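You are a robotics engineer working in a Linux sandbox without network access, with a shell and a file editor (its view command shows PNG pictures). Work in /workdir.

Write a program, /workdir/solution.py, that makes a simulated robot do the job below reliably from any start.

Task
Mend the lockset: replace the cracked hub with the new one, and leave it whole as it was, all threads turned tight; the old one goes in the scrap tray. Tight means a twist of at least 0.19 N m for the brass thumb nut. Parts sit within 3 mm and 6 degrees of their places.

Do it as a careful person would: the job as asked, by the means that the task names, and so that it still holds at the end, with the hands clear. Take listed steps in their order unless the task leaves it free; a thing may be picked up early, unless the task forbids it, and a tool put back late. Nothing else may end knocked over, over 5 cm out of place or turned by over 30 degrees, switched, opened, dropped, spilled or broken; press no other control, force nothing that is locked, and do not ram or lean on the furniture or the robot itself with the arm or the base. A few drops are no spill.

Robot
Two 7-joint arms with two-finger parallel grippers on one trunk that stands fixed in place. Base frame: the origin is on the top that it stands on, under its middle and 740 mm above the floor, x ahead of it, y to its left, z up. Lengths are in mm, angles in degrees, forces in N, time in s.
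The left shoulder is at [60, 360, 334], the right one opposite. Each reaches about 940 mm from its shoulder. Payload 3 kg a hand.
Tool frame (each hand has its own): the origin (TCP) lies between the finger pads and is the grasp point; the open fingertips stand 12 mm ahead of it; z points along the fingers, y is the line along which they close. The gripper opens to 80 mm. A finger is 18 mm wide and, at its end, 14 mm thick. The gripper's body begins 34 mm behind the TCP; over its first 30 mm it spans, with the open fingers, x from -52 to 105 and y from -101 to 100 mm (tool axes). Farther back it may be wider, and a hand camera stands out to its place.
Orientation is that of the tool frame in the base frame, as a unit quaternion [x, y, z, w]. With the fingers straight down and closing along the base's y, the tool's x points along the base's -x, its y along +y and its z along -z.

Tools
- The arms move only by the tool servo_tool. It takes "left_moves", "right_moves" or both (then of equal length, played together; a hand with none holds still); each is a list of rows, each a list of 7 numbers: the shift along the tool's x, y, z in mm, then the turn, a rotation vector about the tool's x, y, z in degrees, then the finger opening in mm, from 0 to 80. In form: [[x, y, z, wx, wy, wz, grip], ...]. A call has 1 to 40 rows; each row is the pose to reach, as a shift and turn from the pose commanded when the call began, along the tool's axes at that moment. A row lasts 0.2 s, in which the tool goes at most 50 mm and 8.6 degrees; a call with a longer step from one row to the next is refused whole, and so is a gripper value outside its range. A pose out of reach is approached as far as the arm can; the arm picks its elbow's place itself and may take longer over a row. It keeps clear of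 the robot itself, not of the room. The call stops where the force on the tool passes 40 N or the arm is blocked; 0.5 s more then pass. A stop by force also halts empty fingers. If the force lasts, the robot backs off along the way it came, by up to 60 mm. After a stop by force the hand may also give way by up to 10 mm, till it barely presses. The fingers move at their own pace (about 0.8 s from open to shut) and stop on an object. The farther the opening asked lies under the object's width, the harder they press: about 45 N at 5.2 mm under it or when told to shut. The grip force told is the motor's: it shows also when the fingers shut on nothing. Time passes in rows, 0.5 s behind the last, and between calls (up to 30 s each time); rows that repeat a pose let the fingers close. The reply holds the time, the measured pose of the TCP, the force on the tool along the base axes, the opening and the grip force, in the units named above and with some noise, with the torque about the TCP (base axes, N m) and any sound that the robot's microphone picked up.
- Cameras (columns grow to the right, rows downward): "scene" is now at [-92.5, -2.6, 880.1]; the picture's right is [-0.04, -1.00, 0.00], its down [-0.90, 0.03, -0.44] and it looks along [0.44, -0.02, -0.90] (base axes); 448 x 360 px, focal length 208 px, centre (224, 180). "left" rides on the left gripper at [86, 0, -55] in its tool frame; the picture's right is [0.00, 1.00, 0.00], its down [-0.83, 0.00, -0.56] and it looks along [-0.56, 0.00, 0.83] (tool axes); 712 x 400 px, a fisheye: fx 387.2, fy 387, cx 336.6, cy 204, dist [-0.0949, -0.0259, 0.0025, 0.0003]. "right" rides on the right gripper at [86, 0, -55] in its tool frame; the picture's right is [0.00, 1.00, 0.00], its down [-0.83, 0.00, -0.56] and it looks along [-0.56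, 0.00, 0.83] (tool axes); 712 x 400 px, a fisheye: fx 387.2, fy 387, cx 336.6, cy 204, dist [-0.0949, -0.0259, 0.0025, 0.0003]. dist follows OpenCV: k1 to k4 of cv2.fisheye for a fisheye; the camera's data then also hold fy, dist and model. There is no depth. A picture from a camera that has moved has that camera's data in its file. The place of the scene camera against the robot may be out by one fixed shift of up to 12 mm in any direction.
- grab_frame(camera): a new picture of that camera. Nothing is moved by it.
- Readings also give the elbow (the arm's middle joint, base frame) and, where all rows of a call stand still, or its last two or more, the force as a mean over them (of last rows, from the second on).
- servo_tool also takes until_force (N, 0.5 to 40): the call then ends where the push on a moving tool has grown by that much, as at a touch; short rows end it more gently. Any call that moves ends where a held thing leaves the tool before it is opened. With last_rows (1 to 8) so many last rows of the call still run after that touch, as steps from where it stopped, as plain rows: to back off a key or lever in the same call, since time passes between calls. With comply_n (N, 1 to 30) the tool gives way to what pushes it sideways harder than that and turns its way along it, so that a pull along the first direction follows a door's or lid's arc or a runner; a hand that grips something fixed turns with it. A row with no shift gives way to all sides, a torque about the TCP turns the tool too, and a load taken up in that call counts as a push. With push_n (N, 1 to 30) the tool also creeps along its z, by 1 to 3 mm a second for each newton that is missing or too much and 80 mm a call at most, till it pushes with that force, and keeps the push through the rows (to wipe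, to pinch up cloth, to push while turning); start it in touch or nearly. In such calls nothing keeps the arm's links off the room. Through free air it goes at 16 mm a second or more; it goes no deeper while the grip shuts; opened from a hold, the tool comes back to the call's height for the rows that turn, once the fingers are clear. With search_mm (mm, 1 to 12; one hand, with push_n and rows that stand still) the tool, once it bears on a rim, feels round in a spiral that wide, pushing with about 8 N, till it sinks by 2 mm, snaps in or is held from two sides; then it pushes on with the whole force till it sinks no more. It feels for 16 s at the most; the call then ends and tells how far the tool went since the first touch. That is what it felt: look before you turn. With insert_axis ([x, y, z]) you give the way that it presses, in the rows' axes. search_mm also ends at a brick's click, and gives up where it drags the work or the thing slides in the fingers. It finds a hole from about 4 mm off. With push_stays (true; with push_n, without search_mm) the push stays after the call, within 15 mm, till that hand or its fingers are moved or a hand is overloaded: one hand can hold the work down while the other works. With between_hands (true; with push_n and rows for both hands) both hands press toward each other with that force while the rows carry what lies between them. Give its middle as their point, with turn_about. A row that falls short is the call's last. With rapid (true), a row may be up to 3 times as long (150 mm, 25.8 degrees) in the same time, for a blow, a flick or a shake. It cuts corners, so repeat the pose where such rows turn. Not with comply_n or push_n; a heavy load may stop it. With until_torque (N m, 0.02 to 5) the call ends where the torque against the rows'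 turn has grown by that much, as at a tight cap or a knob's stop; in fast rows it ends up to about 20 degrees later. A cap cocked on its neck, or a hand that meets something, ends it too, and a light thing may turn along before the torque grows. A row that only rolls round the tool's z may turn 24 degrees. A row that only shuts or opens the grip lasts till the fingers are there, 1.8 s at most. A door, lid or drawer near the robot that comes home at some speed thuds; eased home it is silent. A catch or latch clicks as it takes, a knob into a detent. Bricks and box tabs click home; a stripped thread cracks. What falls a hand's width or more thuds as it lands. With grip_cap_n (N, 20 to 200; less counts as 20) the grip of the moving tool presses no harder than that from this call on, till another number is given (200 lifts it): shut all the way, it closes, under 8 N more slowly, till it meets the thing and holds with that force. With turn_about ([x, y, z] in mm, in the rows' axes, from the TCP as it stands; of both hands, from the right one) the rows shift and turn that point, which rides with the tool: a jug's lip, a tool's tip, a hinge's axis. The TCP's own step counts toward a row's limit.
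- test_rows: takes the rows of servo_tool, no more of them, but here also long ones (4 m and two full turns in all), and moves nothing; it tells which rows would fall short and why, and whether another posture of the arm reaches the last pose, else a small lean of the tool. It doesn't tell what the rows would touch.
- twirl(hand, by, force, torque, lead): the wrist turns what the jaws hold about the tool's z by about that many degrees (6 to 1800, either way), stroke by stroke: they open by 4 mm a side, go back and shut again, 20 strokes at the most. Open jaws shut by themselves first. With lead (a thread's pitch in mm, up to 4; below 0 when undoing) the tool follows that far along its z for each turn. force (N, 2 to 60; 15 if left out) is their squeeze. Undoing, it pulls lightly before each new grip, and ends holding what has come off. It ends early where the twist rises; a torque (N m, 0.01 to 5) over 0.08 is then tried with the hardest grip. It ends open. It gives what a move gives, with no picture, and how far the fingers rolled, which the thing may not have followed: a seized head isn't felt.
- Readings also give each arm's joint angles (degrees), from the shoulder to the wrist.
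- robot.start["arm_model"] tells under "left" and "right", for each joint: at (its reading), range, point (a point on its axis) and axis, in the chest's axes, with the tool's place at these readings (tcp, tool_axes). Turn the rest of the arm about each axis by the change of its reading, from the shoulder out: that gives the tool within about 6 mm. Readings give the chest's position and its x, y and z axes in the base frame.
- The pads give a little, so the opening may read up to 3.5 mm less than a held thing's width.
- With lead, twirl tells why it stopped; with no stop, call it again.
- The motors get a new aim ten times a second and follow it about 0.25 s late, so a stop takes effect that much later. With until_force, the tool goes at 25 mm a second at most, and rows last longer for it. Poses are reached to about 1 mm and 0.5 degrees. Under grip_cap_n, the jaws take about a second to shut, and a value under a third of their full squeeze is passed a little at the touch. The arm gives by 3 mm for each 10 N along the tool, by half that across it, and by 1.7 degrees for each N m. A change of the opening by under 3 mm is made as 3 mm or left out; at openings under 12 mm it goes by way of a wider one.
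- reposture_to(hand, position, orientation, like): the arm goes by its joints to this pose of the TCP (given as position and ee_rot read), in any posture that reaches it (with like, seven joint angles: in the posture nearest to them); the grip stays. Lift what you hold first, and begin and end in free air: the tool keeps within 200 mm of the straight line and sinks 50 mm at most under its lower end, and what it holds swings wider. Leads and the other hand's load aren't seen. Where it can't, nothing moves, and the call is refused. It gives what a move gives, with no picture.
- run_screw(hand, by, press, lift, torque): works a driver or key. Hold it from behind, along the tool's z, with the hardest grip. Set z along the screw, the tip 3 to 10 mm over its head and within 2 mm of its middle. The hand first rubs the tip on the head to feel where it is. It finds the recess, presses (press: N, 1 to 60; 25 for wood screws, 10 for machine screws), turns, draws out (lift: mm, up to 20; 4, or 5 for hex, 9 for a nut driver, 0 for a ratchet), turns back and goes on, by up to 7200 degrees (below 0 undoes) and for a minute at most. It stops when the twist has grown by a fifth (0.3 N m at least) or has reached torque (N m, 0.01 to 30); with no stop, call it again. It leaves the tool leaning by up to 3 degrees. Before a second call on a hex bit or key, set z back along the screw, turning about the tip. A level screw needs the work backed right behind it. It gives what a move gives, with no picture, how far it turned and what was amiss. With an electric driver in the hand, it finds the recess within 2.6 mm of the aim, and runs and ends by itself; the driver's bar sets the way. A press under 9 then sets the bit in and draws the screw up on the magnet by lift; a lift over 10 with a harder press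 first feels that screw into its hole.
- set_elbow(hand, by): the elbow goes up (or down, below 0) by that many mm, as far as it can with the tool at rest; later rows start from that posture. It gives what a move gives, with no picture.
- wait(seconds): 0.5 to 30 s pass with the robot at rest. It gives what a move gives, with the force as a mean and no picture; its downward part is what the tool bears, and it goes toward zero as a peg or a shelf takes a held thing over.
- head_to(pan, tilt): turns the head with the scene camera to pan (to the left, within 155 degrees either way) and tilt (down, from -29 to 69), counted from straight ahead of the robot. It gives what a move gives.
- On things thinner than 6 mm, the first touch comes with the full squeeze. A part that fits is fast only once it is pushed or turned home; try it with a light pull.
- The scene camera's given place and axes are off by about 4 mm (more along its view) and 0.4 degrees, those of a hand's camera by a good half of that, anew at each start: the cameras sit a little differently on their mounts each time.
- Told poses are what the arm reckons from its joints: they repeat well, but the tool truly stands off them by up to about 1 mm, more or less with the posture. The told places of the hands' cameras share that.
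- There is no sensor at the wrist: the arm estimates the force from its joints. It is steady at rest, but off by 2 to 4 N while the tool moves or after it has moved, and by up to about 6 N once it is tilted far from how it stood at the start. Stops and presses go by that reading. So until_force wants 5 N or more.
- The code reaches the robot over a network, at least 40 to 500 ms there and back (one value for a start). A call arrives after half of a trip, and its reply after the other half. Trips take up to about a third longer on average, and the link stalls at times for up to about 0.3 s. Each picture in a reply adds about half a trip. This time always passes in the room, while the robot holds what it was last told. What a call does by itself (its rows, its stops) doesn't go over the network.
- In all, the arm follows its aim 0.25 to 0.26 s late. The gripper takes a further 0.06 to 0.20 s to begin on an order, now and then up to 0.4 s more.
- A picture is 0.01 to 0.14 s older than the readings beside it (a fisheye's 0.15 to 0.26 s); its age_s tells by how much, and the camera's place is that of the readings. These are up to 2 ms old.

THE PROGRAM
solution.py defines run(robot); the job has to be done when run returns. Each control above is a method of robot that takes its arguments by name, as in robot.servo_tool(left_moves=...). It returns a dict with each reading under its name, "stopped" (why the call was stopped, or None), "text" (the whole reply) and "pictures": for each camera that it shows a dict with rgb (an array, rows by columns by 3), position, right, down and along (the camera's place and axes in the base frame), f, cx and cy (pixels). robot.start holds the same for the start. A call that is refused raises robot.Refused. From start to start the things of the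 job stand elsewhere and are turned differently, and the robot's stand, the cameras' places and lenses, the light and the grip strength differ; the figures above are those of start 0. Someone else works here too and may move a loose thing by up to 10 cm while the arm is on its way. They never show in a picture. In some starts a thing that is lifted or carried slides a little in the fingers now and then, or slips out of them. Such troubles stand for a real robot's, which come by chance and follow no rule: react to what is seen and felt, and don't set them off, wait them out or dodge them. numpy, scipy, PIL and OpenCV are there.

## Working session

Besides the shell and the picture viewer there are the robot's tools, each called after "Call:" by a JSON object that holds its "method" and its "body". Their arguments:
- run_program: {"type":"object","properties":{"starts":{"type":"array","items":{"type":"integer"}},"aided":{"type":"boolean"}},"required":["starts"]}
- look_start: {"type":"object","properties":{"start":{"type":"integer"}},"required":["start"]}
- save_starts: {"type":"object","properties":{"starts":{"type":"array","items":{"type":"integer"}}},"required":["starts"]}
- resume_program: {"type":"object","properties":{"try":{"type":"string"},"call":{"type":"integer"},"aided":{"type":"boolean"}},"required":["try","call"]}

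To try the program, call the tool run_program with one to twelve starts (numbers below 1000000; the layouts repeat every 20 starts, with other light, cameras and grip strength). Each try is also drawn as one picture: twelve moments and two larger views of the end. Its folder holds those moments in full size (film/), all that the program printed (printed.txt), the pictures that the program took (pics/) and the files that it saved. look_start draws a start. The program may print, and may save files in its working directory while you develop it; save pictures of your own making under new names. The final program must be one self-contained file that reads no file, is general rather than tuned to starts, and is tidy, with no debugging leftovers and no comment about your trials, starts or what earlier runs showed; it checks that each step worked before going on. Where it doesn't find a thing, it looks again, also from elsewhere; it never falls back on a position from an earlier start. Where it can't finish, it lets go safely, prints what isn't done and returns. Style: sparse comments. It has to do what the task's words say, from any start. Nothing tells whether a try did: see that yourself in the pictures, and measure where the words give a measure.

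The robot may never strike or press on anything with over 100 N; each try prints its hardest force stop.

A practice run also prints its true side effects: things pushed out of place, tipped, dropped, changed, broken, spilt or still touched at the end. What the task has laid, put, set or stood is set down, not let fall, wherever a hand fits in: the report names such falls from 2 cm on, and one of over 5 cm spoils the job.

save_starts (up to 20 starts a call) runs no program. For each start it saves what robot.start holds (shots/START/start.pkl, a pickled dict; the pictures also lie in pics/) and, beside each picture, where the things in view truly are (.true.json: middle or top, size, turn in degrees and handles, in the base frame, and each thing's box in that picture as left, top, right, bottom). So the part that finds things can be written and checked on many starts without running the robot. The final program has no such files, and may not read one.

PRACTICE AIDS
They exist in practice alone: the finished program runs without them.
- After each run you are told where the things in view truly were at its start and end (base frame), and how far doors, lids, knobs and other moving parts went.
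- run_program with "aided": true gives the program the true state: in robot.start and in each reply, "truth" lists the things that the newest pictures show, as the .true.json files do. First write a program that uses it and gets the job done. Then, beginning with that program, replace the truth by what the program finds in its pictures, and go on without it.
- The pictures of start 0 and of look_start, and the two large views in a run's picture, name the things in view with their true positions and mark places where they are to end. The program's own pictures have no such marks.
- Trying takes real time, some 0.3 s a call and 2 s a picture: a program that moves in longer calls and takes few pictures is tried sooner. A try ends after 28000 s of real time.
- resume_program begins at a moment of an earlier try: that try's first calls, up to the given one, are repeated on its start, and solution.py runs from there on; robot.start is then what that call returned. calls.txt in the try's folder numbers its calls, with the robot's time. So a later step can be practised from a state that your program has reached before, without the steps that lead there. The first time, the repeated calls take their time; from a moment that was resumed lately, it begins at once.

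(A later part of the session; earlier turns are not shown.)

Call:
{"method": "run_program", "body": {"starts": [14,15,16,17,18,19,20,21], "aided": true}}

```text
start 14: the program ran to its end; ended at 4998 s after 1704 calls; force stops 0; side effects: none; picture: runs/017_start14/film.png
truly, at the start (base frame, mm): new hub middle [390.0, -91.0, 31.0], turned 124.0 degrees; lock cover middle [325.0, 120.0, 49.0], turned -90.0 degrees; knob rose middle [325.0, 88.0, 49.0], turned -90.0 degrees; porcelain door knob middle [325.0, 88.0, 64.0], turned -90.0 degrees; brass thumb nut middle [289.0, 181.0, 50.0], turned -90.0 degrees; brass thumb nut middle [361.0, 59.0, 50.0], turned -90.0 degrees; scrap tray top [405.0, -195.0, 16.0], turned -90.0 degrees; lock leaflet middle [605.0, 120.0, 133.0], turned -90.0 degrees; paint brush middle [952.0, -82.0, 167.0], turned 170.0 degrees; filler spreader middle [831.0, -407.0, 169.0], turned 95.0 degrees; lock case middle [325.0, 128.0, 34.0], turned -90.0 degrees; lock work board middle [325.0, 120.0, 24.0], turned -90.0 degrees; scrap tray middle [405.0, -195.0, 23.0], turned -90.0 degrees; mud pan middle [1000.0, -400.0, 190.0], turned 90.0 degrees
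truly, at the end (base frame, mm): new hub middle [324.0, 88.0, 35.0], turned 88.0 degrees; latch lever middle [421.0, 122.0, 19.0], turned 150.0 degrees; lock cover middle [202.0, 121.0, 21.0], turned -90.0 degrees; knob rose middle [325.0, 5.0, 18.0], turned -90.0 degrees; porcelain door knob middle [425.0, 418.0, 57.0], turned -95.0 degrees; brass thumb nut middle [429.0, 48.0, 19.0], turned -67.0 degrees; brass thumb nut middle [325.0, 241.0, 19.0], turned -76.0 degrees; cracked hub middle [404.0, -195.0, 35.0], turned -90.0 degrees; scrap tray top [405.0, -195.0, 16.0], turned -90.0 degrees; drop cloth middle [428.0, -440.0, 25.0], its own corners [[508.0, -537.0, 7.0], [461.0, -443.0, 1.0], [510.0, -362.0, 40.0], [346.0, -436.0, 3.0]], 16% lying open; filler spreader middle [831.0, -407.0, 169.0], turned 95.0 degrees; small spray bottle middle [840.0, 700.0, 272.0], turned 90.0 degrees; wax pad middle [880.0, 520.0, 175.0]; scrap tray middle [405.0, -195.0, 23.0], turned -90.0 degrees
truly, parts that move: small spray bottle trigger turns from 0 (shut) to 20 (open) degrees: -0 at the start, -0 to -0 on the way, -0 at the end
8.3
  * inspect lever [ 390.93 -245.25   65.86  168.55  -24.66   -1.93] 0.33
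  * inspect took 9.86
[1697] 4974s r servo 10  [318.4 109.9 120.5  89.9  -0.2   0. ] j [1, 35, 59, 127, -46, 44, 3] F [1.6, -2.0, -0.8] w 80.0 0.0  
[1698] PIC right hub [324, 88, 35] 88 0; lever [421, 122, 19] 150 90; cover [202, 121, 21] -90 0; rose [325, 5, 18] -90 0; knob [425, 418, 57] -95 0; nut [429, 48, 19] -67 0; nut [325, 241, 19] -76 0; tray [405, -195, 23] -90 0
[1699] 4977s r servo 9  [319.3 109.7 120.9  34.9   0.   -0.1] j [9, 29, 51, 128, -37, 39, 51] F [-0.6, -2.0, -0.6] w 80.0 0.0  
[1700] PIC right hub [324, 88, 35] 88 0; lever [421, 122, 19] 150 90; cover [202, 121, 21] -90 0; rose [325, 5, 18] -90 0; knob [425, 418, 57] -95 0; nut [429, 48, 19] -67 0; nut [325, 241, 19] -76 0; tray [405, -195, 23] -90 0
[1701] 4982s r servo 16  [319.8 110.3 121.7 145.1   0.1  -0. ] j [-5, 44, 67, 126, -56, 50, -47] F [0.8, -3.1, -1.2] w 80.0 0.0  
[1702] PIC right hub [324, 88, 35] 88 0; lever [421, 122, 19] 150 90; cover [202, 121, 21] -90 0; rose [325, 5, 18] -90 0; knob [425, 418, 57] -95 0; nut [429, 48, 19] -67 0; nut [325, 241, 19] -76 0; tray [405, -195, 23] -90 0
  *   lie [ 325.33  107.85    8.17 -179.71    0.      0.05] 0.51 7.84
  *   lie [ 325.33  107.85    8.17 -179.67    0.01    0.22] 0.51 7.86
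  *   lie [ 325.35  107.85    8.15 -179.66    0.02    0.11] 0.51 7.86
  *   lie [347.72 115.5   60.74  -0.81  -0.66  85.85] 0.34 1.9
  *   lie [ 355.94   95.32   17.86 -177.98    2.12 -114.2 ] 0.36 10.06
  *   lie [331.51 105.99  12.92 178.98   1.63 -81.44] 0.32 9.98
  *   lie [347.61 119.51  40.55 170.93 -21.69  15.58] 0.43 0
  *   lie [324.83 108.77  24.3  179.8  -17.84  -1.22] 0.38 9.13
  *   lie [324.12 114.39  24.45 178.3  -22.73  -0.49] 0.37 13.6
  *   lie [325.87 167.93   0.68  -0.47 -20.8   -2.24] 0.36 17.82
  *   lie [354.84 157.84  29.3   -4.4  -24.97  -2.42] 0.34 10.33
  *   lie [326.06 164.16   0.53  -1.35 -24.24  -1.07] 0.35 18.34
  * inspect lever [347.61 119.51  40.55 170.93 -21.69  15.58] 0.43
  * inspect took 10.53
Stopped: the lever lies where the fingers do not get at it. Not done: fit the lever, fit the cover, put a nut on, tighten it, put a nut on, tighten it, fit the rose, fit the knob.
[1703] 4994s l servo 1  [480.8 503.6 334.9   0.3  -0.1   0.3] j [115, 24, -138, 137, 18, 63, -33] F [-0.1, 0.0, -1.4] w 79.7 0.0  
[1704] 4998s r servo 15  [ 480.9 -504.6  335.5   30.3    0.1    0.1] j [-123, 48, 116, 134, -43, 77, -15] F [0.2, -2.6, -2.0] w 80.0 0.0

start 15: the program ran to its end; ended at 699 s after 145 calls; force stops 0; side effects: none; picture: runs/017_start15/film.png
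truly, at the start (base frame, mm): new hub middle [334.0, 1.0, 31.0], turned 47.0 degrees; lock cover middle [375.0, 170.0, 49.0], turned -90.0 degrees; knob rose middle [375.0, 138.0, 49.0], turned -90.0 degrees; porcelain door knob middle [375.0, 138.0, 64.0], turned -90.0 degrees; brass thumb nut middle [339.0, 231.0, 50.0], turned -90.0 degrees; brass thumb nut middle [411.0, 109.0, 50.0], turned -90.0 degrees; scrap tray top [455.0, -145.0, 16.0], turned -90.0 degrees; scrap tray middle [455.0, -145.0, 23.0], turned -90.0 degrees; lock leaflet middle [664.0, 148.0, 133.0], turned -90.0 degrees; wax tin middle [940.0, 410.0, 175.0], turned 90.0 degrees; lock case middle [375.0, 178.0, 34.0], turned -90.0 degrees; lock work board middle [375.0, 170.0, 24.0], turned -90.0 degrees; wax pad middle [930.0, 570.0, 175.0]; paint brush middle [1002.0, -32.0, 167.0], turned 170.0 degrees; filler spreader middle [881.0, -357.0, 169.0], turned 95.0 degrees; drop cloth middle [478.0, -390.0, 25.0], its own corners [[558.0, -487.0, 7.0], [511.0, -393.0, 1.0], [560.0, -312.0, 40.0], [396.0, -386.0, 3.0]], 16% lying open
truly, at the end (base frame, mm): new hub middle [334.0, 1.0, 31.0], turned 47.0 degrees; lock cover middle [375.0, 170.0, 49.0], turned -90.0 degrees; knob rose middle [375.0, 138.0, 49.0], turned -90.0 degrees; porcelain door knob middle [598.0, 359.0, 19.0], turned 72.0 degrees; brass thumb nut middle [339.0, 231.0, 50.0], turned -90.0 degrees; brass thumb nut middle [411.0, 109.0, 50.0], turned -90.0 degrees; cracked hub middle [375.0, 138.0, 35.0], turned -90.0 degrees; scrap tray top [455.0, -145.0, 16.0], turned -90.0 degrees; drop cloth middle [478.0, -390.0, 25.0], its own corners [[558.0, -487.0, 7.0], [511.0, -393.0, 1.0], [560.0, -312.0, 40.0], [396.0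, -386.0, 3.0]], 16% lying open
9] 72 67; nut [339, 231, 50] -90 0; nut [411, 109, 50] -90 0; hub [375, 138, 35] -90 0; tray [455, -145, 23] -90 0
[140] 662s l servo 9  [336.9 186.6 135.3 -54.8   0.   -0. ] j [-85, 35, 103, 165, -58, 41, 17] F [-0.7, 0.0, 0.6] w 79.9 0.0  
[141] PIC left hub [334, 1, 31] 47 0; cover [375, 170, 49] -90 0; rose [375, 138, 49] -90 0; knob [598, 359, 19] 72 67; nut [339, 231, 50] -90 0; nut [411, 109, 50] -90 0; hub [375, 138, 35] -90 0; tray [455, -145, 23] -90 0
[142] 666s l servo 16  [337.5 185.4 135.   55.    0.1   0.1] j [-98, 21, 120, 167, -39, 30, 114] F [-1.0, 0.3, 0.7] w 79.9 0.1  
[143] PIC left hub [334, 1, 31] 47 0; cover [375, 170, 49] -90 0; rose [375, 138, 49] -90 0; knob [598, 359, 19] 72 67; nut [339, 231, 50] -90 0; nut [411, 109, 50] -90 0; hub [375, 138, 35] -90 0; tray [455, -145, 23] -90 0
  *   lie [342.33 185.79   8.17  -0.49  -1.28  -3.47] 0.1 35.16
  *   lie [338.7  184.18   9.85   0.24  -3.18  -1.39] 0.11 33.47
  *   lie [371.6  161.84  47.55   0.29   1.26   1.39] 0.08 5.47
  *   lie [392.76 222.22  -1.46 -87.85   2.34 -41.13] 0.18 47.14
  *   lie [387.99 172.33  12.91 -60.18  24.86 -36.74] 0.18 43.2
  *   lie [ 385.09  145.39   25.36 -101.02   -7.5   -45.44] 0.19 30.46
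  *   lie [390.37 182.43  50.76 -60.28  30.67 -62.  ] 0.21 0
  *   lie [393.61 179.37  44.48 -64.79  28.7  -60.27] 0.18 2.21
  *   lie [358.99 168.78  33.25 177.85 -71.31  -5.64] 0.15 15.72
  *   lie [402.41 179.72  35.79 -93.48  -9.23 -90.11] 0.23 49.14
  *   lie [396.84 182.96  47.   -90.88  -8.57 -95.54] 0.21 30.05
  *   lie [401.64 180.05  36.42 -92.34  -6.19 -88.95] 0.22 46.84
  *   lie [ 362.88  184.04   88.21  -80.92  132.02 -116.1 ] 0.19 51.05
  *   lie [ 371.19  181.42   83.82   31.72 -173.7   -22.54] 0.17 55.49
  *   lie [ 360.37  186.97  101.24 -135.94   88.4  -153.03] 0.17 23.4
  * inspect knob [390.37 182.43  50.76 -60.28  30.67 -62.  ] 0.21
  * inspect took 31.13
Stopped: the knob is not to be seen. Not done: take the knob off, find the new hub and the tray, take the rose off, take the nut off, take the nut off, take the cover off, take the lever off, scrap the cracked hub, fit the new hub, fit the lever, fit the cover, put a nut on, tighten it, put a nut on, tighten it, fit the rose, fit the knob.
[144] 698s l servo 9  [480.7 504.9 333.3  -0.3  -0.6   0.3] j [-118, 55, 114, 133, -49, 82, 19] F [-0.2, 0.6, 0.4] w 79.9 0.1  
[145] 699s r servo 1  [ 480.1 -504.2  334.2   30.    -0.     0.1] j [-27, -18, 8, 138, 3, 60, -51] F [1.3, 0.6, 1.9] w 79.9 0.2

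start 16: the program ran to its end; ended at 1154 s after 528 calls; force stops 0; side effects: none; picture: runs/017_start16/film.png
truly, at the start (base frame, mm): new hub middle [284.0, 3.0, 31.0], turned -95.0 degrees; lock cover middle [325.0, 120.0, 49.0], turned -90.0 degrees; knob rose middle [325.0, 88.0, 49.0], turned -90.0 degrees; porcelain door knob middle [325.0, 88.0, 64.0], turned -90.0 degrees; brass thumb nut middle [289.0, 181.0, 50.0], turned -90.0 degrees; brass thumb nut middle [361.0, 59.0, 50.0], turned -90.0 degrees; scrap tray top [363.0, -144.0, 16.0], turned 106.0 degrees; lock leaflet middle [613.0, 80.0, 133.0], turned -90.0 degrees; lock case middle [325.0, 128.0, 34.0], turned -90.0 degrees; lock work board middle [325.0, 120.0, 24.0], turned -90.0 degrees; paint brush middle [952.0, -82.0, 167.0], turned 170.0 degrees; scrap tray middle [363.0, -144.0, 23.0], turned 106.0 degrees; filler spreader middle [831.0, -407.0, 169.0], turned 95.0 degrees
truly, at the end (base frame, mm): lock cover middle [324.0, 122.0, 48.0], turned -89.0 degrees; knob rose middle [326.0, 89.0, 49.0], turned -88.0 degrees; porcelain door knob middle [326.0, 88.0, 64.0], turned -91.0 degrees; brass thumb nut middle [288.0, 181.0, 50.0], turned -128.0 degrees; brass thumb nut middle [361.0, 60.0, 50.0], turned -102.0 degrees; cracked hub middle [363.0, -143.0, 35.0], turned -90.0 degrees; scrap tray top [363.0, -144.0, 16.0], turned 106.0 degrees; drop cloth middle [428.0, -440.0, 25.0], its own corners [[508.0, -537.0, 7.0], [461.0, -443.0, 1.0], [510.0, -362.0, 40.0], [346.0, -436.0, 3.0]], 16% lying open; filler spreader middle [831.0, -407.0, 169.0], turned 95.0 degrees; small spray bottle middle [840.0, 700.0, 272.0], turned 90.0 degrees; wax pad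 middle [880.0, 520.0, 175.0]
truly, parts that move: small spray bottle trigger turns from 0 (shut) to 20 (open) degrees: -0 at the start, -0 to -0 on the way, -0 at the end
, 0.5] w 75.4 0.0  
[515] 1132s l servo 1  [427.5 418.5  84.6  30.5  -0.1  -0.3] j [-28, 5, 17, 161, -6, 14, 25] F [-0.8, 0.4, 0.6] w 52.7 48.1  
[516] 1134s l servo 7 {'until_force': 20} [427.2 417.7 117.9  30.4   0.1  -0.2] j [-27, -3, 19, 162, 2, 21, 20] F [0.4, 0.0, -4.6] w 52.7 47.8  
[517] 1135s l servo 1  [427.2 417.7 137.3  30.5   0.1  -0.2] j [-26, -7, 18, 162, 5, 25, 18] F [-0.2, 0.0, -4.0] w 52.7 48.3  
[518] 1139s l servo 16  [327.1  88.9 144.3   0.5  -0.2   0.2] j [1, -9, 47, 159, 15, 28, 35] F [0.4, 1.9, -3.5] w 52.7 47.7  
[519] PIC left hub [325, 89, 35] -89 0; cover [324, 122, 48] -89 0; rose [326, 90, 49] -89 0; knob [326, 89, 117] -92 1; nut [288, 181, 50] -128 0; nut [361, 60, 50] -102 0; hub [363, -143, 35] -90 0; tray [363, -144, 23] 106 0
  * hold knob [0.8  0.38 0.   0.   0.   0.  ] 0.71 [ 4.21  0.47 -5.26  0.    0.    1.72] 0.77
[520] 1141s l servo 1  [326.8  87.9 129.3   0.3   0.2   0.1] j [-1, -5, 49, 160, 9, 24, 40] F [1.2, -0.3, -1.2] w 52.7 47.4  
[521] 1142s l servo 1  [326.8  88.1 127.9   0.9   0.1  -0.3] j [-2, -5, 49, 160, 8, 23, 41] F [0.3, 0.4, -1.1] w 52.7 48.1  
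[522] 1145s l servo 9 {'until_force': 11} [327.2  87.8  92.2   1.   -0.3  -0.3] j [-3, 6, 45, 159, -15, 17, 57] F [0.0, -0.7, -2.8] w 52.7 47.6 stopped in row 9 (left hand): the force on the tool changed by as much as was asked;  
  * insert knob [ 0.31 -0.09  0.1   0.46 -0.34 -0.35]
  * insert knob [ 0.31 -0.09  0.1   0.46 -0.34 -0.35]
  * insert knob [ 0.31 -0.09  0.1   0.46 -0.34 -0.35]
[523] 1146s l servo 1  [327.1  87.8  92.2   1.   -0.3  -0.3] j [-3, 6, 45, 159, -15, 17, 57] F [-0.1, -0.9, -1.0] w 75.8 0.1  
[524] 1147s l servo 2  [327.7  87.4 135.3   1.   -0.3  -0.3] j [-2, -7, 51, 160, 13, 25, 37] F [0.0, 0.3, -2.9] w 75.8 0.2  
[525] 1149s l servo 3  [327.   88.6 134.1   0.5   0.3   0.1] j [-3, -7, 51, 159, 12, 26, 38] F [1.5, -0.6, -2.3] w 75.8 0.0  
[526] PIC left hub [325, 88, 35] -91 0; cover [324, 122, 48] -89 0; rose [326, 89, 49] -88 0; knob [326, 88, 64] -91 0; nut [288, 181, 50] -128 0; nut [361, 60, 50] -102 0; hub [363, -143, 35] -90 0; tray [363, -144, 23] 106 0
  * measure knob [327.01  87.7   23.5    0.57   0.     0.  ] [-0.3  -0.57  0.    0.    0.    0.  ] 0.9
The lock is mended.
[527] 1152s l servo 11  [480.5 503.9 335.2   0.   -0.1  -0. ] j [-24, -18, 5, 137, 2, 60, -20] F [-1.5, -1.6, -2.1] w 75.8 0.0  
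[528] 1154s r servo 1  [ 479.8 -504.7  334.9   29.9    0.2    0.2] j [-22, -18, 3, 137, 1, 61, -50] F [-0.1, 0.1, -0.9] w 58.0 0.2

start 17: the program ran to its end; ended at 1313 s after 309 calls; force stops 0; side effects: none; picture: runs/017_start17/film.png
truly, at the start (base frame, mm): new hub middle [292.0, 6.0, 31.0], turned -118.0 degrees; lock cover middle [375.0, 120.0, 49.0], turned -90.0 degrees; knob rose middle [375.0, 88.0, 49.0], turned -90.0 degrees; porcelain door knob middle [375.0, 88.0, 64.0], turned -90.0 degrees; brass thumb nut middle [339.0, 181.0, 50.0], turned -90.0 degrees; brass thumb nut middle [411.0, 59.0, 50.0], turned -90.0 degrees; scrap tray top [350.0, -123.0, 16.0], turned -30.0 degrees; lock leaflet middle [658.0, 88.0, 133.0], turned -89.0 degrees; paint brush middle [1002.0, -82.0, 167.0], turned 170.0 degrees; filler spreader middle [881.0, -407.0, 169.0], turned 95.0 degrees; wax tin middle [940.0, 360.0, 175.0], turned 90.0 degrees; scrap tray middle [350.0, -123.0, 23.0], turned -30.0 degrees; wax pad middle [930.0, 520.0, 175.0]
truly, at the end (base frame, mm): new hub middle [292.0, 6.0, 31.0], turned -118.0 degrees; lock cover middle [375.0, 120.0, 49.0], turned -90.0 degrees; knob rose middle [376.0, 248.0, 18.0], turned -91.0 degrees; porcelain door knob middle [475.0, 421.0, 57.0], turned -89.0 degrees; brass thumb nut middle [339.0, 181.0, 50.0], turned -90.0 degrees; brass thumb nut middle [411.0, 27.0, 23.0], turned -1.0 degrees; cracked hub middle [375.0, 88.0, 35.0], turned -90.0 degrees; scrap tray top [350.0, -123.0, 16.0], turned -30.0 degrees; drop cloth middle [479.0, -439.0, 25.0], its own corners [[558.0, -536.0, 7.0], [511.0, -442.0, 1.0], [560.0, -362.0, 40.0], [396.0, -436.0, 3.0]], 16%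 lying open; filler spreader middle [881.0, -407.0, 169.0], turned 95.0 degrees
305] 1283s r servo 16  [414.   27.   85.1 145.    0.3  -0.2] j [-10, 37, 54, 129, -51, 39, -63] F [0.2, -2.3, -1.4] w 80.0 0.1  
[306] PIC right hub [292, 6, 31] -118 0; cover [375, 120, 49] -90 0; rose [376, 248, 18] -91 0; knob [475, 421, 57] -89 0; nut [339, 181, 50] -90 0; nut [411, 27, 23] -1 43; hub [375, 88, 35] -90 0; tray [350, -123, 23] -30 0
  *   lie [408.06  28.95  16.77   0.    18.15  35.28] 0.68 0.0
  *   lie [408.92  28.3   15.72   0.    14.55  29.85] 0.6 0.38
  *   lie [410.28  29.    15.06   0.    16.65  22.24] 0.49 0.44
  *   lie [411.87  31.8   13.59  -6.28  30.33   2.22] 0.48 2.2
  *   lie [414.5   34.53   9.05  -3.04  28.59  -1.72] 0.41 6.52
  *   lie [415.36  30.77  17.77  -5.09  35.57  -9.32] 0.4 0.71
  *   lie [413.51  33.26  18.76  -1.61  52.49  -0.89] 0.46 0.33
  *   lie [413.65  33.2   18.77  -4.49  52.2   -1.66] 0.45 0.31
  *   lie [376.9   35.38   5.86 179.98 -62.19  -0.44] 0.37 22.9
  *   lie [411.5   33.98  21.96  14.7   71.65  18.84] 0.33 0.48
  *   lie [412.66  35.26  22.03   3.21  78.22   5.83] 0.3 0.95
  *   lie [412.84  35.19  22.03   2.54  77.98   4.66] 0.31 0.91
  *   lie [ 413.06   18.22   29.64  176.77 -123.31    6.54] 0.35 0.09
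  *   lie [ 413.03   18.26   29.69  176.42 -123.64    6.83] 0.35 0.08
  *   lie [376.9   44.02  19.3    2.33 118.82   2.91] 0.28 17.98
  *   lie [ 413.07   22.06   28.73  178.78 -141.42  -23.18] 0.33 1.72
  *   lie [ 413.98   25.91   24.82 -164.55 -149.89   12.44] 0.27 5.32
  *   lie [ 412.81   20.46   32.46  148.91 -140.71   35.96] 0.27 0
  *   lie [412.8   26.51  33.52 128.34  76.82 157.89] 0.32 0
  *   lie [413.34  27.04  33.03 -13.66 174.24 -19.94] 0.34 0
  *   lie [ 413.86   26.     24.56   74.98 -137.83 -107.24] 0.28 2.51
  * inspect nut [408.06  28.95  16.77   0.    18.15  35.28] 0.68
  * inspect took 18.79
Stopped: the nut lies where the fingers do not get at it. Not done: take the nut off, take the nut off, take the cover off, take the lever off, scrap the cracked hub, fit the new hub, fit the lever, fit the cover, put a nut on, tighten it, put a nut on, tighten it, fit the rose, fit the knob.
[307] 1308s l servo 1  [479.9 504.1 335.1   0.3   0.3  -0.2] j [-31, -18, 11, 138, 4, 60, -22] F [-0.8, -0.8, -0.2] w 79.6 0.1  
[308] 1309s r servo 2  [414.   26.6 113.1 145.    0.1  -0.3] j [-13, 34, 59, 130, -47, 41, -66] F [2.0, -0.8, -1.8] w 80.0 0.0  
[309] 1313s r servo 15  [ 481.6 -503.4  334.7   30.3   -0.1    0.2] j [-132, 37, 121, 135, -34, 70, -22] F [0.4, -2.5, -1.0] w 80.0 0.1

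start 18: the program ran to its end; ended at 3771 s after 1245 calls; force stops 0; side effects: none; picture: runs/017_start18/film.png
truly, at the start (base frame, mm): new hub middle [338.0, -62.0, 31.0], turned 71.0 degrees; lock cover middle [375.0, 120.0, 49.0], turned -90.0 degrees; knob rose middle [375.0, 88.0, 49.0], turned -90.0 degrees; porcelain door knob middle [375.0, 88.0, 64.0], turned -90.0 degrees; brass thumb nut middle [339.0, 181.0, 50.0], turned -90.0 degrees; brass thumb nut middle [411.0, 59.0, 50.0], turned -90.0 degrees; scrap tray top [458.0, -92.0, 16.0], turned -142.0 degrees; lock leaflet middle [658.0, 112.0, 133.0], turned -91.0 degrees; lock case middle [375.0, 128.0, 34.0], turned -90.0 degrees; lock work board middle [375.0, 120.0, 24.0], turned -90.0 degrees; scrap tray middle [458.0, -92.0, 23.0], turned -142.0 degrees; filler spreader middle [881.0, -407.0, 169.0], turned 95.0 degrees; paint brush middle [1002.0, -82.0, 167.0], turned 170.0 degrees
truly, at the end (base frame, mm): new hub middle [374.0, 86.0, 35.0], turned 90.0 degrees; latch lever middle [402.0, 111.0, 38.0], turned -75.0 degrees; lock cover middle [251.0, 120.0, 21.0], turned -90.0 degrees; knob rose middle [374.0, 246.0, 18.0], turned 55.0 degrees; porcelain door knob middle [473.0, 419.0, 57.0], turned -88.0 degrees; brass thumb nut middle [477.0, 191.0, 19.0], turned -72.0 degrees; brass thumb nut middle [495.0, 12.0, 19.0], turned 14.0 degrees; cracked hub middle [460.0, -92.0, 35.0], turned -89.0 degrees; scrap tray top [458.0, -93.0, 16.0], turned -142.0 degrees; drop cloth middle [478.0, -440.0, 25.0], its own corners [[558.0, -537.0, 7.0], [511.0, -443.0, 1.0], [560.0, -362.0, 40.0], [396.0, -436.0, 3.0]], 16% lying open; filler spreader middle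 [881.0, -407.0, 169.0], turned 95.0 degrees
truly, parts that move: small spray bottle trigger turns from 0 (shut) to 20 (open) degrees: -0 at the start, -0 to -0 on the way, -0 at the end
spect took 10.55
[1238] 3748s r servo 9  [423.5  93.7 120.9  90.3   0.3   0.3] j [-4, 42, 58, 117, -49, 49, -8] F [-2.2, 0.3, -3.0] w 79.5 0.1  
[1239] PIC right hub [374, 86, 35] 90 0; lever [402, 111, 38] -75 98; cover [251, 120, 21] -90 0; rose [374, 246, 18] 55 0; knob [473, 419, 57] -88 0; nut [477, 191, 19] -72 0; nut [495, 12, 19] 14 0; hub [460, -92, 35] -89 0; tray [458, -93, 23] -142 0
[1240] 3751s r servo 9  [423.5  94.1 120.1  34.9  -0.1  -0.3] j [3, 36, 49, 118, -40, 44, 43] F [-1.7, -0.3, -1.5] w 79.5 0.1  
[1241] PIC right hub [374, 86, 35] 90 0; lever [402, 111, 38] -75 98; cover [251, 120, 21] -90 0; rose [374, 246, 18] 55 0; knob [473, 419, 57] -88 0; nut [477, 191, 19] -72 0; nut [495, 12, 19] 14 0; hub [460, -92, 35] -89 0; tray [458, -93, 23] -142 0
[1242] 3755s r servo 16  [423.2  94.4 120.4 144.8   0.2  -0.1] j [-9, 49, 64, 116, -57, 54, -58] F [-2.1, -0.6, -2.3] w 79.5 0.0  
[1243] PIC right hub [374, 86, 35] 90 0; lever [402, 111, 38] -75 98; cover [251, 120, 21] -90 0; rose [374, 246, 18] 55 0; knob [473, 419, 57] -88 0; nut [477, 191, 19] -72 0; nut [495, 12, 19] 14 0; hub [460, -92, 35] -89 0; tray [458, -93, 23] -142 0
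  *   lie [431.48 136.6    8.79  -0.37   0.42   4.44] 0.54 11.75
  *   lie [431.45 136.6    8.79  -0.36   0.42   4.57] 0.54 11.77
  *   lie [428.54 137.42   4.84  -0.36   0.72  11.38] 0.48 16.65
  *   lie [389.01 132.75  42.32  25.33 -19.56  80.75] 0.75 8.18
  *   lie [ 436.8    79.56   35.97  179.76   -0.29 -102.35] 0.49 0
  *   lie [ 437.67   84.82   22.29 -179.6    -0.15  -90.75] 0.42 5.07
  *   lie [393.39 134.89  35.47  15.64   7.61   8.68] 0.59 9.52
  *   lie [393.41 134.92  35.57  15.62   7.76   8.68] 0.57 9.47
  *   lie [390.82 146.09  26.03  16.51  22.95  10.4 ] 0.37 14.36
  *   lie [ 406.97   85.93   26.36 -164.45    9.11    7.74] 0.49 8.91
  *   lie [ 418.65   92.54   27.19 -171.91   21.55   -7.83] 0.42 0
  *   lie [ 404.73  101.51    3.94 -165.72   17.04    0.18] 0.38 14.1
  * inspect lever [389.01 132.75  42.32  25.33 -19.56  80.75] 0.65
  * inspect took 10.21
Stopped: the lever lies where the fingers do not get at it. Not done: fit the lever, fit the cover, put a nut on, tighten it, put a nut on, tighten it, fit the rose, fit the knob.
[1244] 3767s l servo 1  [479.8 504.7 334.8   0.2   0.2   0.2] j [113, 25, -136, 137, 19, 63, -34] F [1.7, 0.3, -1.7] w 79.8 0.1  
[1245] 3771s r servo 15  [ 482.1 -503.4  337.6   29.9   -0.1   -0. ] j [-124, 46, 117, 134, -41, 75, -16] F [0.0, 0.7, -3.2] w 79.5 0.0

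start 19: the program ran to its end; ended at 481 s after 103 calls; force stops 0; side effects: none; picture: runs/017_start19/film.png
truly, at the start (base frame, mm): new hub middle [342.0, -9.0, 31.0], turned -3.0 degrees; lock cover middle [375.0, 120.0, 49.0], turned -90.0 degrees; knob rose middle [375.0, 88.0, 49.0], turned -90.0 degrees; porcelain door knob middle [375.0, 88.0, 64.0], turned -90.0 degrees; brass thumb nut middle [339.0, 181.0, 50.0], turned -90.0 degrees; brass thumb nut middle [411.0, 59.0, 50.0], turned -90.0 degrees; scrap tray top [426.0, -149.0, 16.0], turned -137.0 degrees; scrap tray middle [426.0, -149.0, 23.0], turned -137.0 degrees; lock leaflet middle [655.0, 120.0, 133.0], turned -90.0 degrees; lock case middle [375.0, 129.0, 34.0], turned -90.0 degrees; drop cloth middle [479.0, -439.0, 25.0], its own corners [[558.0, -536.0, 7.0], [511.0, -442.0, 1.0], [560.0, -362.0, 40.0], [396.0, -436.0, 3.0]], 16% lying open; lock work board middle [375.0, 120.0, 24.0], turned -90.0 degrees
truly, at the end (base frame, mm): new hub middle [342.0, -9.0, 31.0], turned -3.0 degrees; lock cover middle [375.0, 120.0, 49.0], turned -90.0 degrees; knob rose middle [375.0, 88.0, 49.0], turned -90.0 degrees; porcelain door knob middle [556.0, 76.0, 23.0], turned -114.0 degrees; brass thumb nut middle [339.0, 181.0, 50.0], turned -90.0 degrees; brass thumb nut middle [411.0, 59.0, 50.0], turned -90.0 degrees; cracked hub middle [375.0, 88.0, 35.0], turned -90.0 degrees; scrap tray top [426.0, -149.0, 16.0], turned -137.0 degrees; drop cloth middle [479.0, -439.0, 25.0], its own corners [[558.0, -536.0, 7.0], [511.0, -442.0, 1.0], [560.0, -362.0, 40.0], [396.0, -436.0, 3.0]], 16% lying open; filler spreader middle [881.0, -407.0, 169.0], turned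 95.0 degrees
50] -90 0; nut [411, 59, 50] -90 0; hub [375, 88, 35] -90 0; tray [426, -149, 23] -137 0
[98] 437s l servo 16  [545.7  78.  134.8  54.5   0.1  -0.4] j [-4, 23, 34, 124, -22, 38, 100] F [-0.4, -1.4, 0.8] w 79.6 0.0  
[99] PIC left hub [342, -9, 31] -3 0; cover [375, 120, 49] -90 0; rose [375, 88, 49] -90 0; knob [556, 76, 23] -114 60; nut [339, 181, 50] -90 0; nut [411, 59, 50] -90 0; hub [375, 88, 35] -90 0; tray [426, -149, 23] -137 0
  *   lie [534.22  85.44  55.52   0.56  -2.75   5.6 ] 0.2 42.94
  *   lie [567.92  94.32  16.34   0.94  -0.06  -4.33] 0.15 0
  *   lie [555.84  98.41  49.57   3.79   4.78  -4.86] 0.17 41.22
  *   lie [559.45 110.18   3.21 -10.98  58.85  -8.28] 0.88 0.41
  *   lie [570.    97.94  -7.43 -52.54  35.45 -23.45] 0.35 10.86
  *   lie [562.87 104.38   9.77 -25.06  40.9  -19.37] 0.29 0
  *   lie [559.37 110.42   3.44 -10.61  59.24  -8.19] 0.93 0.18
  *   lie [559.36 110.42   3.44 -10.67  59.24  -8.19] 0.93 0.18
  *   lie [559.37 110.42   3.44 -10.62  59.24  -8.19] 0.93 0.18
  *   lie [551.17 118.38  25.24   4.96  79.73   0.44] 0.37 0
  *   lie [551.17 118.36  25.29   5.32  79.75   0.42] 0.39 0
  *   lie [553.09 120.94  22.11  -5.24  76.04  -2.57] 0.37 0
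  *   lie [546.27  64.95  93.36  90.93 122.36 123.05] 0.23 0
  *   lie [543.94  65.4  105.61 127.04  82.43 154.26] 0.22 4.49
  *   lie [ 553.11   58.69   89.76 -109.7  -100.64  147.05] 0.24 0
  * inspect knob [559.37 110.42   3.44 -10.61  59.24  -8.19] 0.92
  * inspect took 31.77
[100] 470s l servo 10  [470.9 418.9 134.6   0.5  -0.1   0.1] j [-44, 0, 36, 154, 0, 26, -8] F [0.7, 0.2, 0.5] w 79.6 0.0  
[101] PIC left hub [342, -9, 31] -3 0; cover [375, 120, 49] -90 0; rose [375, 88, 49] -90 0; knob [556, 76, 23] -114 60; nut [339, 181, 50] -90 0; nut [411, 59, 50] -90 0
  * measure stand [473.43 420.13  12.    -0.04   0.     0.  ] [-0.35  0.46  0.    0.    0.    0.  ] 0.85
Stopped: the knob lies where the fingers do not get at it. Not done: take the knob off, find the new hub and the tray, take the rose off, take the nut off, take the nut off, take the cover off, take the lever off, scrap the cracked hub, fit the new hub, fit the lever, fit the cover, put a nut on, tighten it, put a nut on, tighten it, fit the rose, fit the knob.
[102] 480s l servo 5  [481.5 503.7 335.   -0.1  -0.3   0.3] j [-48, -20, 27, 137, 10, 62, -27] F [0.6, -0.4, -0.2] w 79.6 0.0  
[103] 481s r servo 1  [ 479.8 -503.9  335.3   29.9   -0.4    0. ] j [4, -19, -21, 138, -8, 61, -42] F [-1.1, 0.6, -0.4] w 80.0 0.1

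start 20: the program ran to its end; ended at 1356 s after 461 calls; force stops 1, the hardest at 40 N; side effects: none; picture: runs/017_start20/film.png
truly, at the start (base frame, mm): new hub middle [225.0, 23.0, 31.0], turned -175.0 degrees; lock cover middle [325.0, 170.0, 49.0], turned -90.0 degrees; knob rose middle [325.0, 138.0, 49.0], turned -90.0 degrees; porcelain door knob middle [325.0, 138.0, 64.0], turned -90.0 degrees; brass thumb nut middle [289.0, 231.0, 50.0], turned -90.0 degrees; brass thumb nut middle [361.0, 109.0, 50.0], turned -90.0 degrees; scrap tray top [405.0, -145.0, 16.0], turned -90.0 degrees; lock leaflet middle [605.0, 170.0, 133.0], turned -90.0 degrees; paint brush middle [952.0, -32.0, 167.0], turned 170.0 degrees; scrap tray middle [405.0, -145.0, 23.0], turned -90.0 degrees; lock case middle [325.0, 179.0, 34.0], turned -90.0 degrees; lock work board middle [325.0, 170.0, 24.0], turned -90.0 degrees; filler spreader middle [831.0, -357.0, 169.0], turned 95.0 degrees; wax tin middle [890.0, 410.0, 175.0], turned 90.0 degrees
truly, at the end (base frame, mm): new hub middle [325.0, 137.0, 35.0], turned -89.0 degrees; lock cover middle [324.0, 171.0, 49.0], turned -89.0 degrees; knob rose middle [325.0, 39.0, 18.0], turned -90.0 degrees; porcelain door knob middle [425.0, 469.0, 57.0], turned -90.0 degrees; brass thumb nut middle [429.0, 97.0, 19.0], turned -30.0 degrees; brass thumb nut middle [361.0, -77.0, 25.0], turned -98.0 degrees; cracked hub middle [406.0, -147.0, 35.0], turned -89.0 degrees; scrap tray top [405.0, -145.0, 16.0], turned -90.0 degrees; drop cloth middle [429.0, -389.0, 25.0], its own corners [[508.0, -486.0, 7.0], [461.0, -392.0, 1.0], [510.0, -312.0, 40.0], [346.0, -386.0, 3.0]], 16% lying open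; filler spreader middle [831.0, -357.0, 169.0], turned 95.0 degrees; wax pad middle [880.0, 570.0, 175.0]; lock leaflet middle [623.0, 170.0, 133.0], turned -90.0 degrees; wax tin middle [890.0, 410.0, 175.0], turned 90.0 degrees; small spray bottle middle [840.0, 750.0, 272.0], turned 90.0 degrees
truly, parts that move: small spray bottle trigger turns from 0 (shut) to 20 (open) degrees: -0 at the start, -0 to -0 on the way, -0 at the end
-90 0
  *   lie [ 438.   -109.08   20.94    0.     -1.32   -8.8 ] 0.19 0
  *   lie [ 436.09 -104.96   24.11    0.     -4.19    1.52] 0.2 0
  *   lie [ 433.58 -132.76   54.58    0.      4.99    5.02] 0.15 23.36
  *   lie [440.48 -97.19  20.55 -30.57  25.41 -16.75] 0.29 0
  *   lie [439.81 -94.29  14.59 -18.15  25.43  -4.86] 0.23 4.68
  *   lie [ 432.07 -107.37   27.85  175.66  -31.45    7.72] 0.26 0
  *   lie [439.12 -97.18  22.54  -4.4   53.66  -4.67] 0.3 0.81
  *   lie [ 432.09  -89.45   14.86 -152.9   -47.57  -22.89] 0.28 4.3
  *   lie [439.02 -93.81  22.36  -6.33  54.89  -3.69] 0.26 1.22
  *   lie [ 450.   -103.73   24.07  -93.98   -5.55  -90.77] 0.3 4.16
  *   lie [ 449.83 -106.54   25.9   -94.25   -6.42  -91.41] 0.27 2.5
  *   lie [ 446.7  -135.49   26.98   90.43   -0.15   83.71] 0.27 0
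  *   lie [ 438.06 -108.34   34.04  178.17 -129.22    8.05] 0.27 0.16
  *   lie [ 438.17 -107.83   34.38 -177.62 -135.41   10.83] 0.28 0.09
  *   lie [ 439.19  -96.9    20.05  174.39 -123.55   13.46] 0.21 31.76
  *   lie [ 437.91 -105.45   36.7   169.73 -150.42   22.23] 0.27 0
  *   lie [ 438.8   -98.94   25.19  163.35 -149.79   32.91] 0.2 26.74
  *   lie [ 438.54 -106.34   33.08  145.41 -129.04   91.57] 0.2 0.38
  *   lie [ 438.4  -100.93   30.59   95.1   117.79  127.47] 0.21 0.68
  *   lie [ 437.94 -107.71   37.47 -150.87  -45.59  172.35] 0.21 0
  *   lie [ 438.49 -102.14   32.21  158.33   50.7   162.99] 0.18 0
  * inspect nut [440.48 -97.19  20.55 -30.57  25.41 -16.75] 0.29
  * inspect took 17.29
[456] 1338s r servo 2  [ 437.8 -100.1  112.7  145.1   -0.2    0.1] j [-96, -14, 134, 145, 22, 27, -126] F [-0.3, -2.2, 1.4] w 80.0 0.1  
[457] 1342s r servo 15  [ 479.9 -506.   333.4   30.     0.5   -0.2] j [-143, 30, 128, 136, -25, 65, -30] F [0.6, -0.3, 1.1] w 80.0 0.0  
[458] 1345s l servo 11  [359.9 353.  239.3  70.3   0.1   0.1] j [2, -39, 0, 169, 0, 50, 72] F [2.5, 0.1, -0.3] w 80.0 0.0  
[459] PIC left hub [325, 137, 35] -89 0; cover [324, 171, 49] -89 0; rose [325, 39, 18] -90 0; knob [425, 469, 57] -90 0; nut [429, 97, 19] -30 0; nut [361, -77, 25] -98 90; hub [406, -147, 35] -89 0
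Stopped: the nut is not to be seen. Not done: put a nut on, tighten it, put a nut on, tighten it, fit the rose, fit the knob.
[460] 1355s l servo 9  [481.1 504.  335.2  -0.3  -0.1   0.1] j [9, -20, -26, 137, -10, 61, -11] F [2.6, -3.0, 0.2] w 80.0 0.0  
[461] 1356s r servo 1  [ 479.7 -503.4  334.5   30.2   -0.2    0.3] j [-141, 30, 128, 136, -26, 66, -28] F [0.7, -2.8, 1.6] w 80.0 0.0

start 21: the program ran to its end; ended at 1152 s after 278 calls; force stops 0; side effects: none; picture: runs/017_start21/film.png
truly, at the start (base frame, mm): new hub middle [346.0, 214.0, 31.0], turned 4.0 degrees; lock cover middle [375.0, 70.0, 49.0], turned -90.0 degrees; knob rose middle [375.0, 38.0, 49.0], turned -90.0 degrees; porcelain door knob middle [375.0, 38.0, 64.0], turned -90.0 degrees; brass thumb nut middle [339.0, 131.0, 50.0], turned -90.0 degrees; brass thumb nut middle [411.0, 9.0, 50.0], turned -90.0 degrees; scrap tray top [372.0, -228.0, 16.0], turned 41.0 degrees; lock leaflet middle [655.0, 70.0, 133.0], turned -90.0 degrees; scrap tray middle [372.0, -228.0, 23.0], turned 41.0 degrees; paint brush middle [1002.0, -132.0, 167.0], turned 170.0 degrees; filler spreader middle [881.0, -457.0, 169.0], turned 95.0 degrees; lock case middle [375.0, 78.0, 34.0], turned -90.0 degrees; drop cloth middle [478.0, -490.0, 25.0], its own corners [[558.0, -587.0, 7.0], [511.0, -493.0, 1.0], [560.0, -412.0, 40.0], [396.0, -486.0, 3.0]], 16% lying open; lock work board middle [375.0, 70.0, 24.0], turned -90.0 degrees; wax tin middle [940.0, 310.0, 175.0], turned 90.0 degrees
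truly, at the end (base frame, mm): new hub middle [346.0, 215.0, 31.0], turned 4.0 degrees; lock cover middle [375.0, 70.0, 49.0], turned -90.0 degrees; knob rose middle [376.0, -57.0, 18.0], turned -90.0 degrees; porcelain door knob middle [475.0, 371.0, 57.0], turned -90.0 degrees; brass thumb nut middle [364.0, 187.0, 22.0], turned 156.0 degrees; brass thumb nut middle [479.0, -2.0, 19.0], turned -13.0 degrees; cracked hub middle [375.0, 38.0, 35.0], turned -89.0 degrees; scrap tray top [372.0, -228.0, 16.0], turned 41.0 degrees; drop cloth middle [478.0, -490.0, 25.0], its own corners [[558.0, -587.0, 7.0], [511.0, -493.0, 1.0], [560.0, -412.0, 40.0], [396.0, -486.0, 3.0]], 16% lying open; filler spreader middle [881.0, -457.0, 169.0], turned 95.0 degrees; scrap tray middle [372.0, -228.0, 23.0], turned 41.0 degrees; small spray bottle middle [890.0, 650.0, 272.0], turned 90.0 degrees
 23] 41 0
[274] 1122s r servo 16  [346.8 205.   84.3 144.8  -0.2  -0.2] j [-83, -42, 144, 106, 35, 43, -104] F [-0.1, 0.6, 0.6] w 79.5 0.0  
[275] PIC right hub [346, 215, 31] 4 0; lever [357, 60, 32] -89 0; cover [375, 70, 49] -90 0; rose [376, -57, 18] -90 0; knob [475, 371, 57] -90 0; nut [364, 187, 22] 156 39; hub [375, 38, 35] -89 0; tray [372, -228, 23] 41 0
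  *   lie [363.34 188.71  15.6   -0.    -4.97   8.59] 0.36 0
  *   lie [363.19 188.08  15.43   0.    -7.22   9.6 ] 0.35 0
  *   lie [343.94 244.55   8.57   0.     4.25   0.42] 0.28 3.99
  *   lie [359.98 184.61  16.69 138.27 -28.24  27.05] 0.79 0.02
  *   lie [360.01 184.6   16.67 134.8  -28.23  27.05] 0.81 0.03
  *   lie [363.97 192.33  14.92   2.75  22.61  -1.56] 0.43 0
  *   lie [368.11 196.69  20.57 -26.8   57.4  -30.68] 0.39 0.65
  *   lie [368.33 196.46  20.35 -31.27  53.98 -31.61] 0.39 0.47
  *   lie [345.1  225.31  35.07  -3.34  66.12  -7.29] 0.29 24.4
  *   lie [368.2  203.66   8.95 -22.86  78.56 -34.04] 0.36 14.72
  *   lie [366.59 196.48  22.55 -26.75  80.65 -39.48] 0.35 1.45
  *   lie [354.18 213.22  14.21 -84.68   8.59 -92.92] 0.29 48.58
  *   lie [359.7  184.82  25.34 145.15 -97.73  64.51] 0.3 3.74
  *   lie [ 344.66  223.24   35.   -179.16 -128.41   -0.19] 0.29 4.41
  *   lie [ 359.7   182.25   29.05  144.36 -100.35   66.12] 0.27 0.4
  *   lie [ 363.24  185.3    31.98  155.36 -154.16   30.73] 0.38 0
  *   lie [ 363.1   185.3    32.    159.39 -151.96   38.76] 0.37 0
  *   lie [ 364.34  188.72   16.98  137.24 -118.63   84.17] 0.31 13.41
  *   lie [ 363.04  186.7    31.02  -20.55 -163.8    25.71] 0.36 0
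  *   lie [ 364.15  189.62   24.24  129.21  -79.93 -148.79] 0.39 3.83
  *   lie [ 363.35  189.33   25.86   78.53 -135.94 -107.44] 0.34 1.46
  * inspect nut [360.01 184.6   16.67 134.8  -28.23  27.05] 0.81
  * inspect took 19.35
Stopped: the nut lies where the fingers do not get at it. Not done: take the nut off, take the cover off, take the lever off, scrap the cracked hub, fit the new hub, fit the lever, fit the cover, put a nut on, tighten it, put a nut on, tighten it, fit the rose, fit the knob.
[276] 1146s l servo 1  [480.3 503.5 335.5   0.3   0.1   0.1] j [-65, -25, 43, 137, 18, 63, -33] F [-1.7, 1.7, 0.1] w 79.9 0.0  
[277] 1148s r servo 2  [346.7 204.4 112.9 144.8  -0.1  -0.2] j [-81, -39, 141, 107, 33, 46, -102] F [0.0, 1.7, 0.0] w 79.5 0.1  
[278] 1152s r servo 17  [ 482.6 -504.3  335.3   29.9   -0.2    0.3] j [-128, 40, 119, 134, -37, 72, -20] F [-0.2, 2.1, 1.5] w 79.5 0.0
```

```bash
cd /workdir; for r in 14 15 16 17 18 19 20 21; do echo == $r; grep "DROPPING\|fetch\|Stopped\|Trying\|While" runs/017_start$r/printed.txt | grep -v "slipped out" | cut -c1-105 | uniq -c | sed 's/^ *//' | head -16; done
```

```text
== 14
1 !!! DROPPING rose [325.4    6.    85.    90.16  -3.     0.08] 3.085894225549599
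1 !!! DROPPING cracked hub [364.5  -50.1   84.8   90.49 -13.49  -0.06] 13.274161817596273
1 !!! DROPPING lever [347.   127.1   84.    90.33 -13.81  -0.53] 13.39698411043873
1   * fetch right [337.62 126.63  35.35 100.12 -13.47   9.43] 13.3 22
1 Trying again: the fingers did not get at the lever.
1   * fetch right [334.84 109.77  36.46  10.62  -8.1   -0.11] 65 78
1 Trying again: the fingers did not get at the lever.
1   * fetch right [337.64 126.35  36.22  99.22  -5.67  10.75] 13.3 22
1 Trying again: the fingers did not get at the lever.
1   * fetch right [ 335.23  110.     36.4  -169.5    -8.03   -0.7 ] 65 78
3 Trying again: the lever lies where the fingers do not get at it.
1 Stopped: the lever lies where the fingers do not get at it. Not done: fit the lever, fit the cover, put a
== 15
1 Stopped: the knob is not to be seen. Not done: take the knob off, find the new hub and the tray, take the
== 16
1 !!! DROPPING knob [425.1  415.1  133.6    0.     0.     0.11] -0.017092725951277643
1 !!! DROPPING lever [306.2  121.9   85.    90.     1.3   -0.16] -1.1754816389741407
1 Trying again: the nut is not where it was.
1   * fetch right [449.84 249.94  26.54 135.     0.75  -0.06] 23.9 33
1 !!! DROPPING rose [326.6  143.6   84.6   90.73  -3.81   0.06] 4.221134498655235
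1   * fetch right [325.91 142.86  70.7   88.86  -0.09   0.26] 45.2 58
1 !!! DROPPING knob [401.   337.2  135.4   -4.7   -0.37  -3.54] -3.623948887639335
1   * fetch left [357.32 357.89  48.4   -7.89 -28.05  -9.74] 53 76
== 17
1 !!! DROPPING nut [ 392.9    28.8    85.6  -174.16    2.66  -31.69] 31.621340464678696
6 Trying again: the nut lies where the fingers do not get at it.
1 Stopped: the nut lies where the fingers do not get at it. Not done: take the nut off, take the nut off, t
== 18
1   * fetch right [373.35 228.72  35.87  92.43 -16.18   0.99] 45.2 58
1 !!! DROPPING nut [ 445.6    52.4    85.8  -176.38   -1.5    21.76] -22.0015107014469
1   * fetch right [396.11  57.97  51.08 138.8    9.67  27.21] 18.5 32
1 !!! DROPPING lever [418.4  127.4   86.4   89.92 -16.75   0.01] 16.778531967419497
6 Trying again: the lever lies where the fingers do not get at it.
1 Stopped: the lever lies where the fingers do not get at it. Not done: fit the lever, fit the cover, put a
== 19
1 !!! DROPPING knob [391.6  148.9  136.7   -0.11   0.12   0.69] 0.76318030911869
6 Trying again: the knob lies where the fingers do not get at it.
1 Stopped: the knob lies where the fingers do not get at it. Not done: take the knob off, find the new hub 
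== 20
1 !!! DROPPING rose [324.8   42.2   85.3   89.84 -14.71  -0.22] 15.282598763031835
1 !!! DROPPING nut [326.1  283.4   86.2   97.84 -31.38  -4.37] 31.84945107151271
1 !!! DROPPING nut [360.4  110.5   85.5   90.69 -37.71  -0.47] 37.51207451123925
1 Trying again: the right hand fell short of its goal.
1 Stopped: the nut is not to be seen. Not done: put a nut on, tighten it, put a nut on, tighten it, fit the
== 21
1 !!! DROPPING nut [ 338.1   132.1    84.9  -126.25   16.45  -11.81] 20.39172292887157
6 Trying again: the nut lies where the fingers do not get at it.
1 Stopped: the nut lies where the fingers do not get at it. Not done: take the nut off, take the cover off,
```

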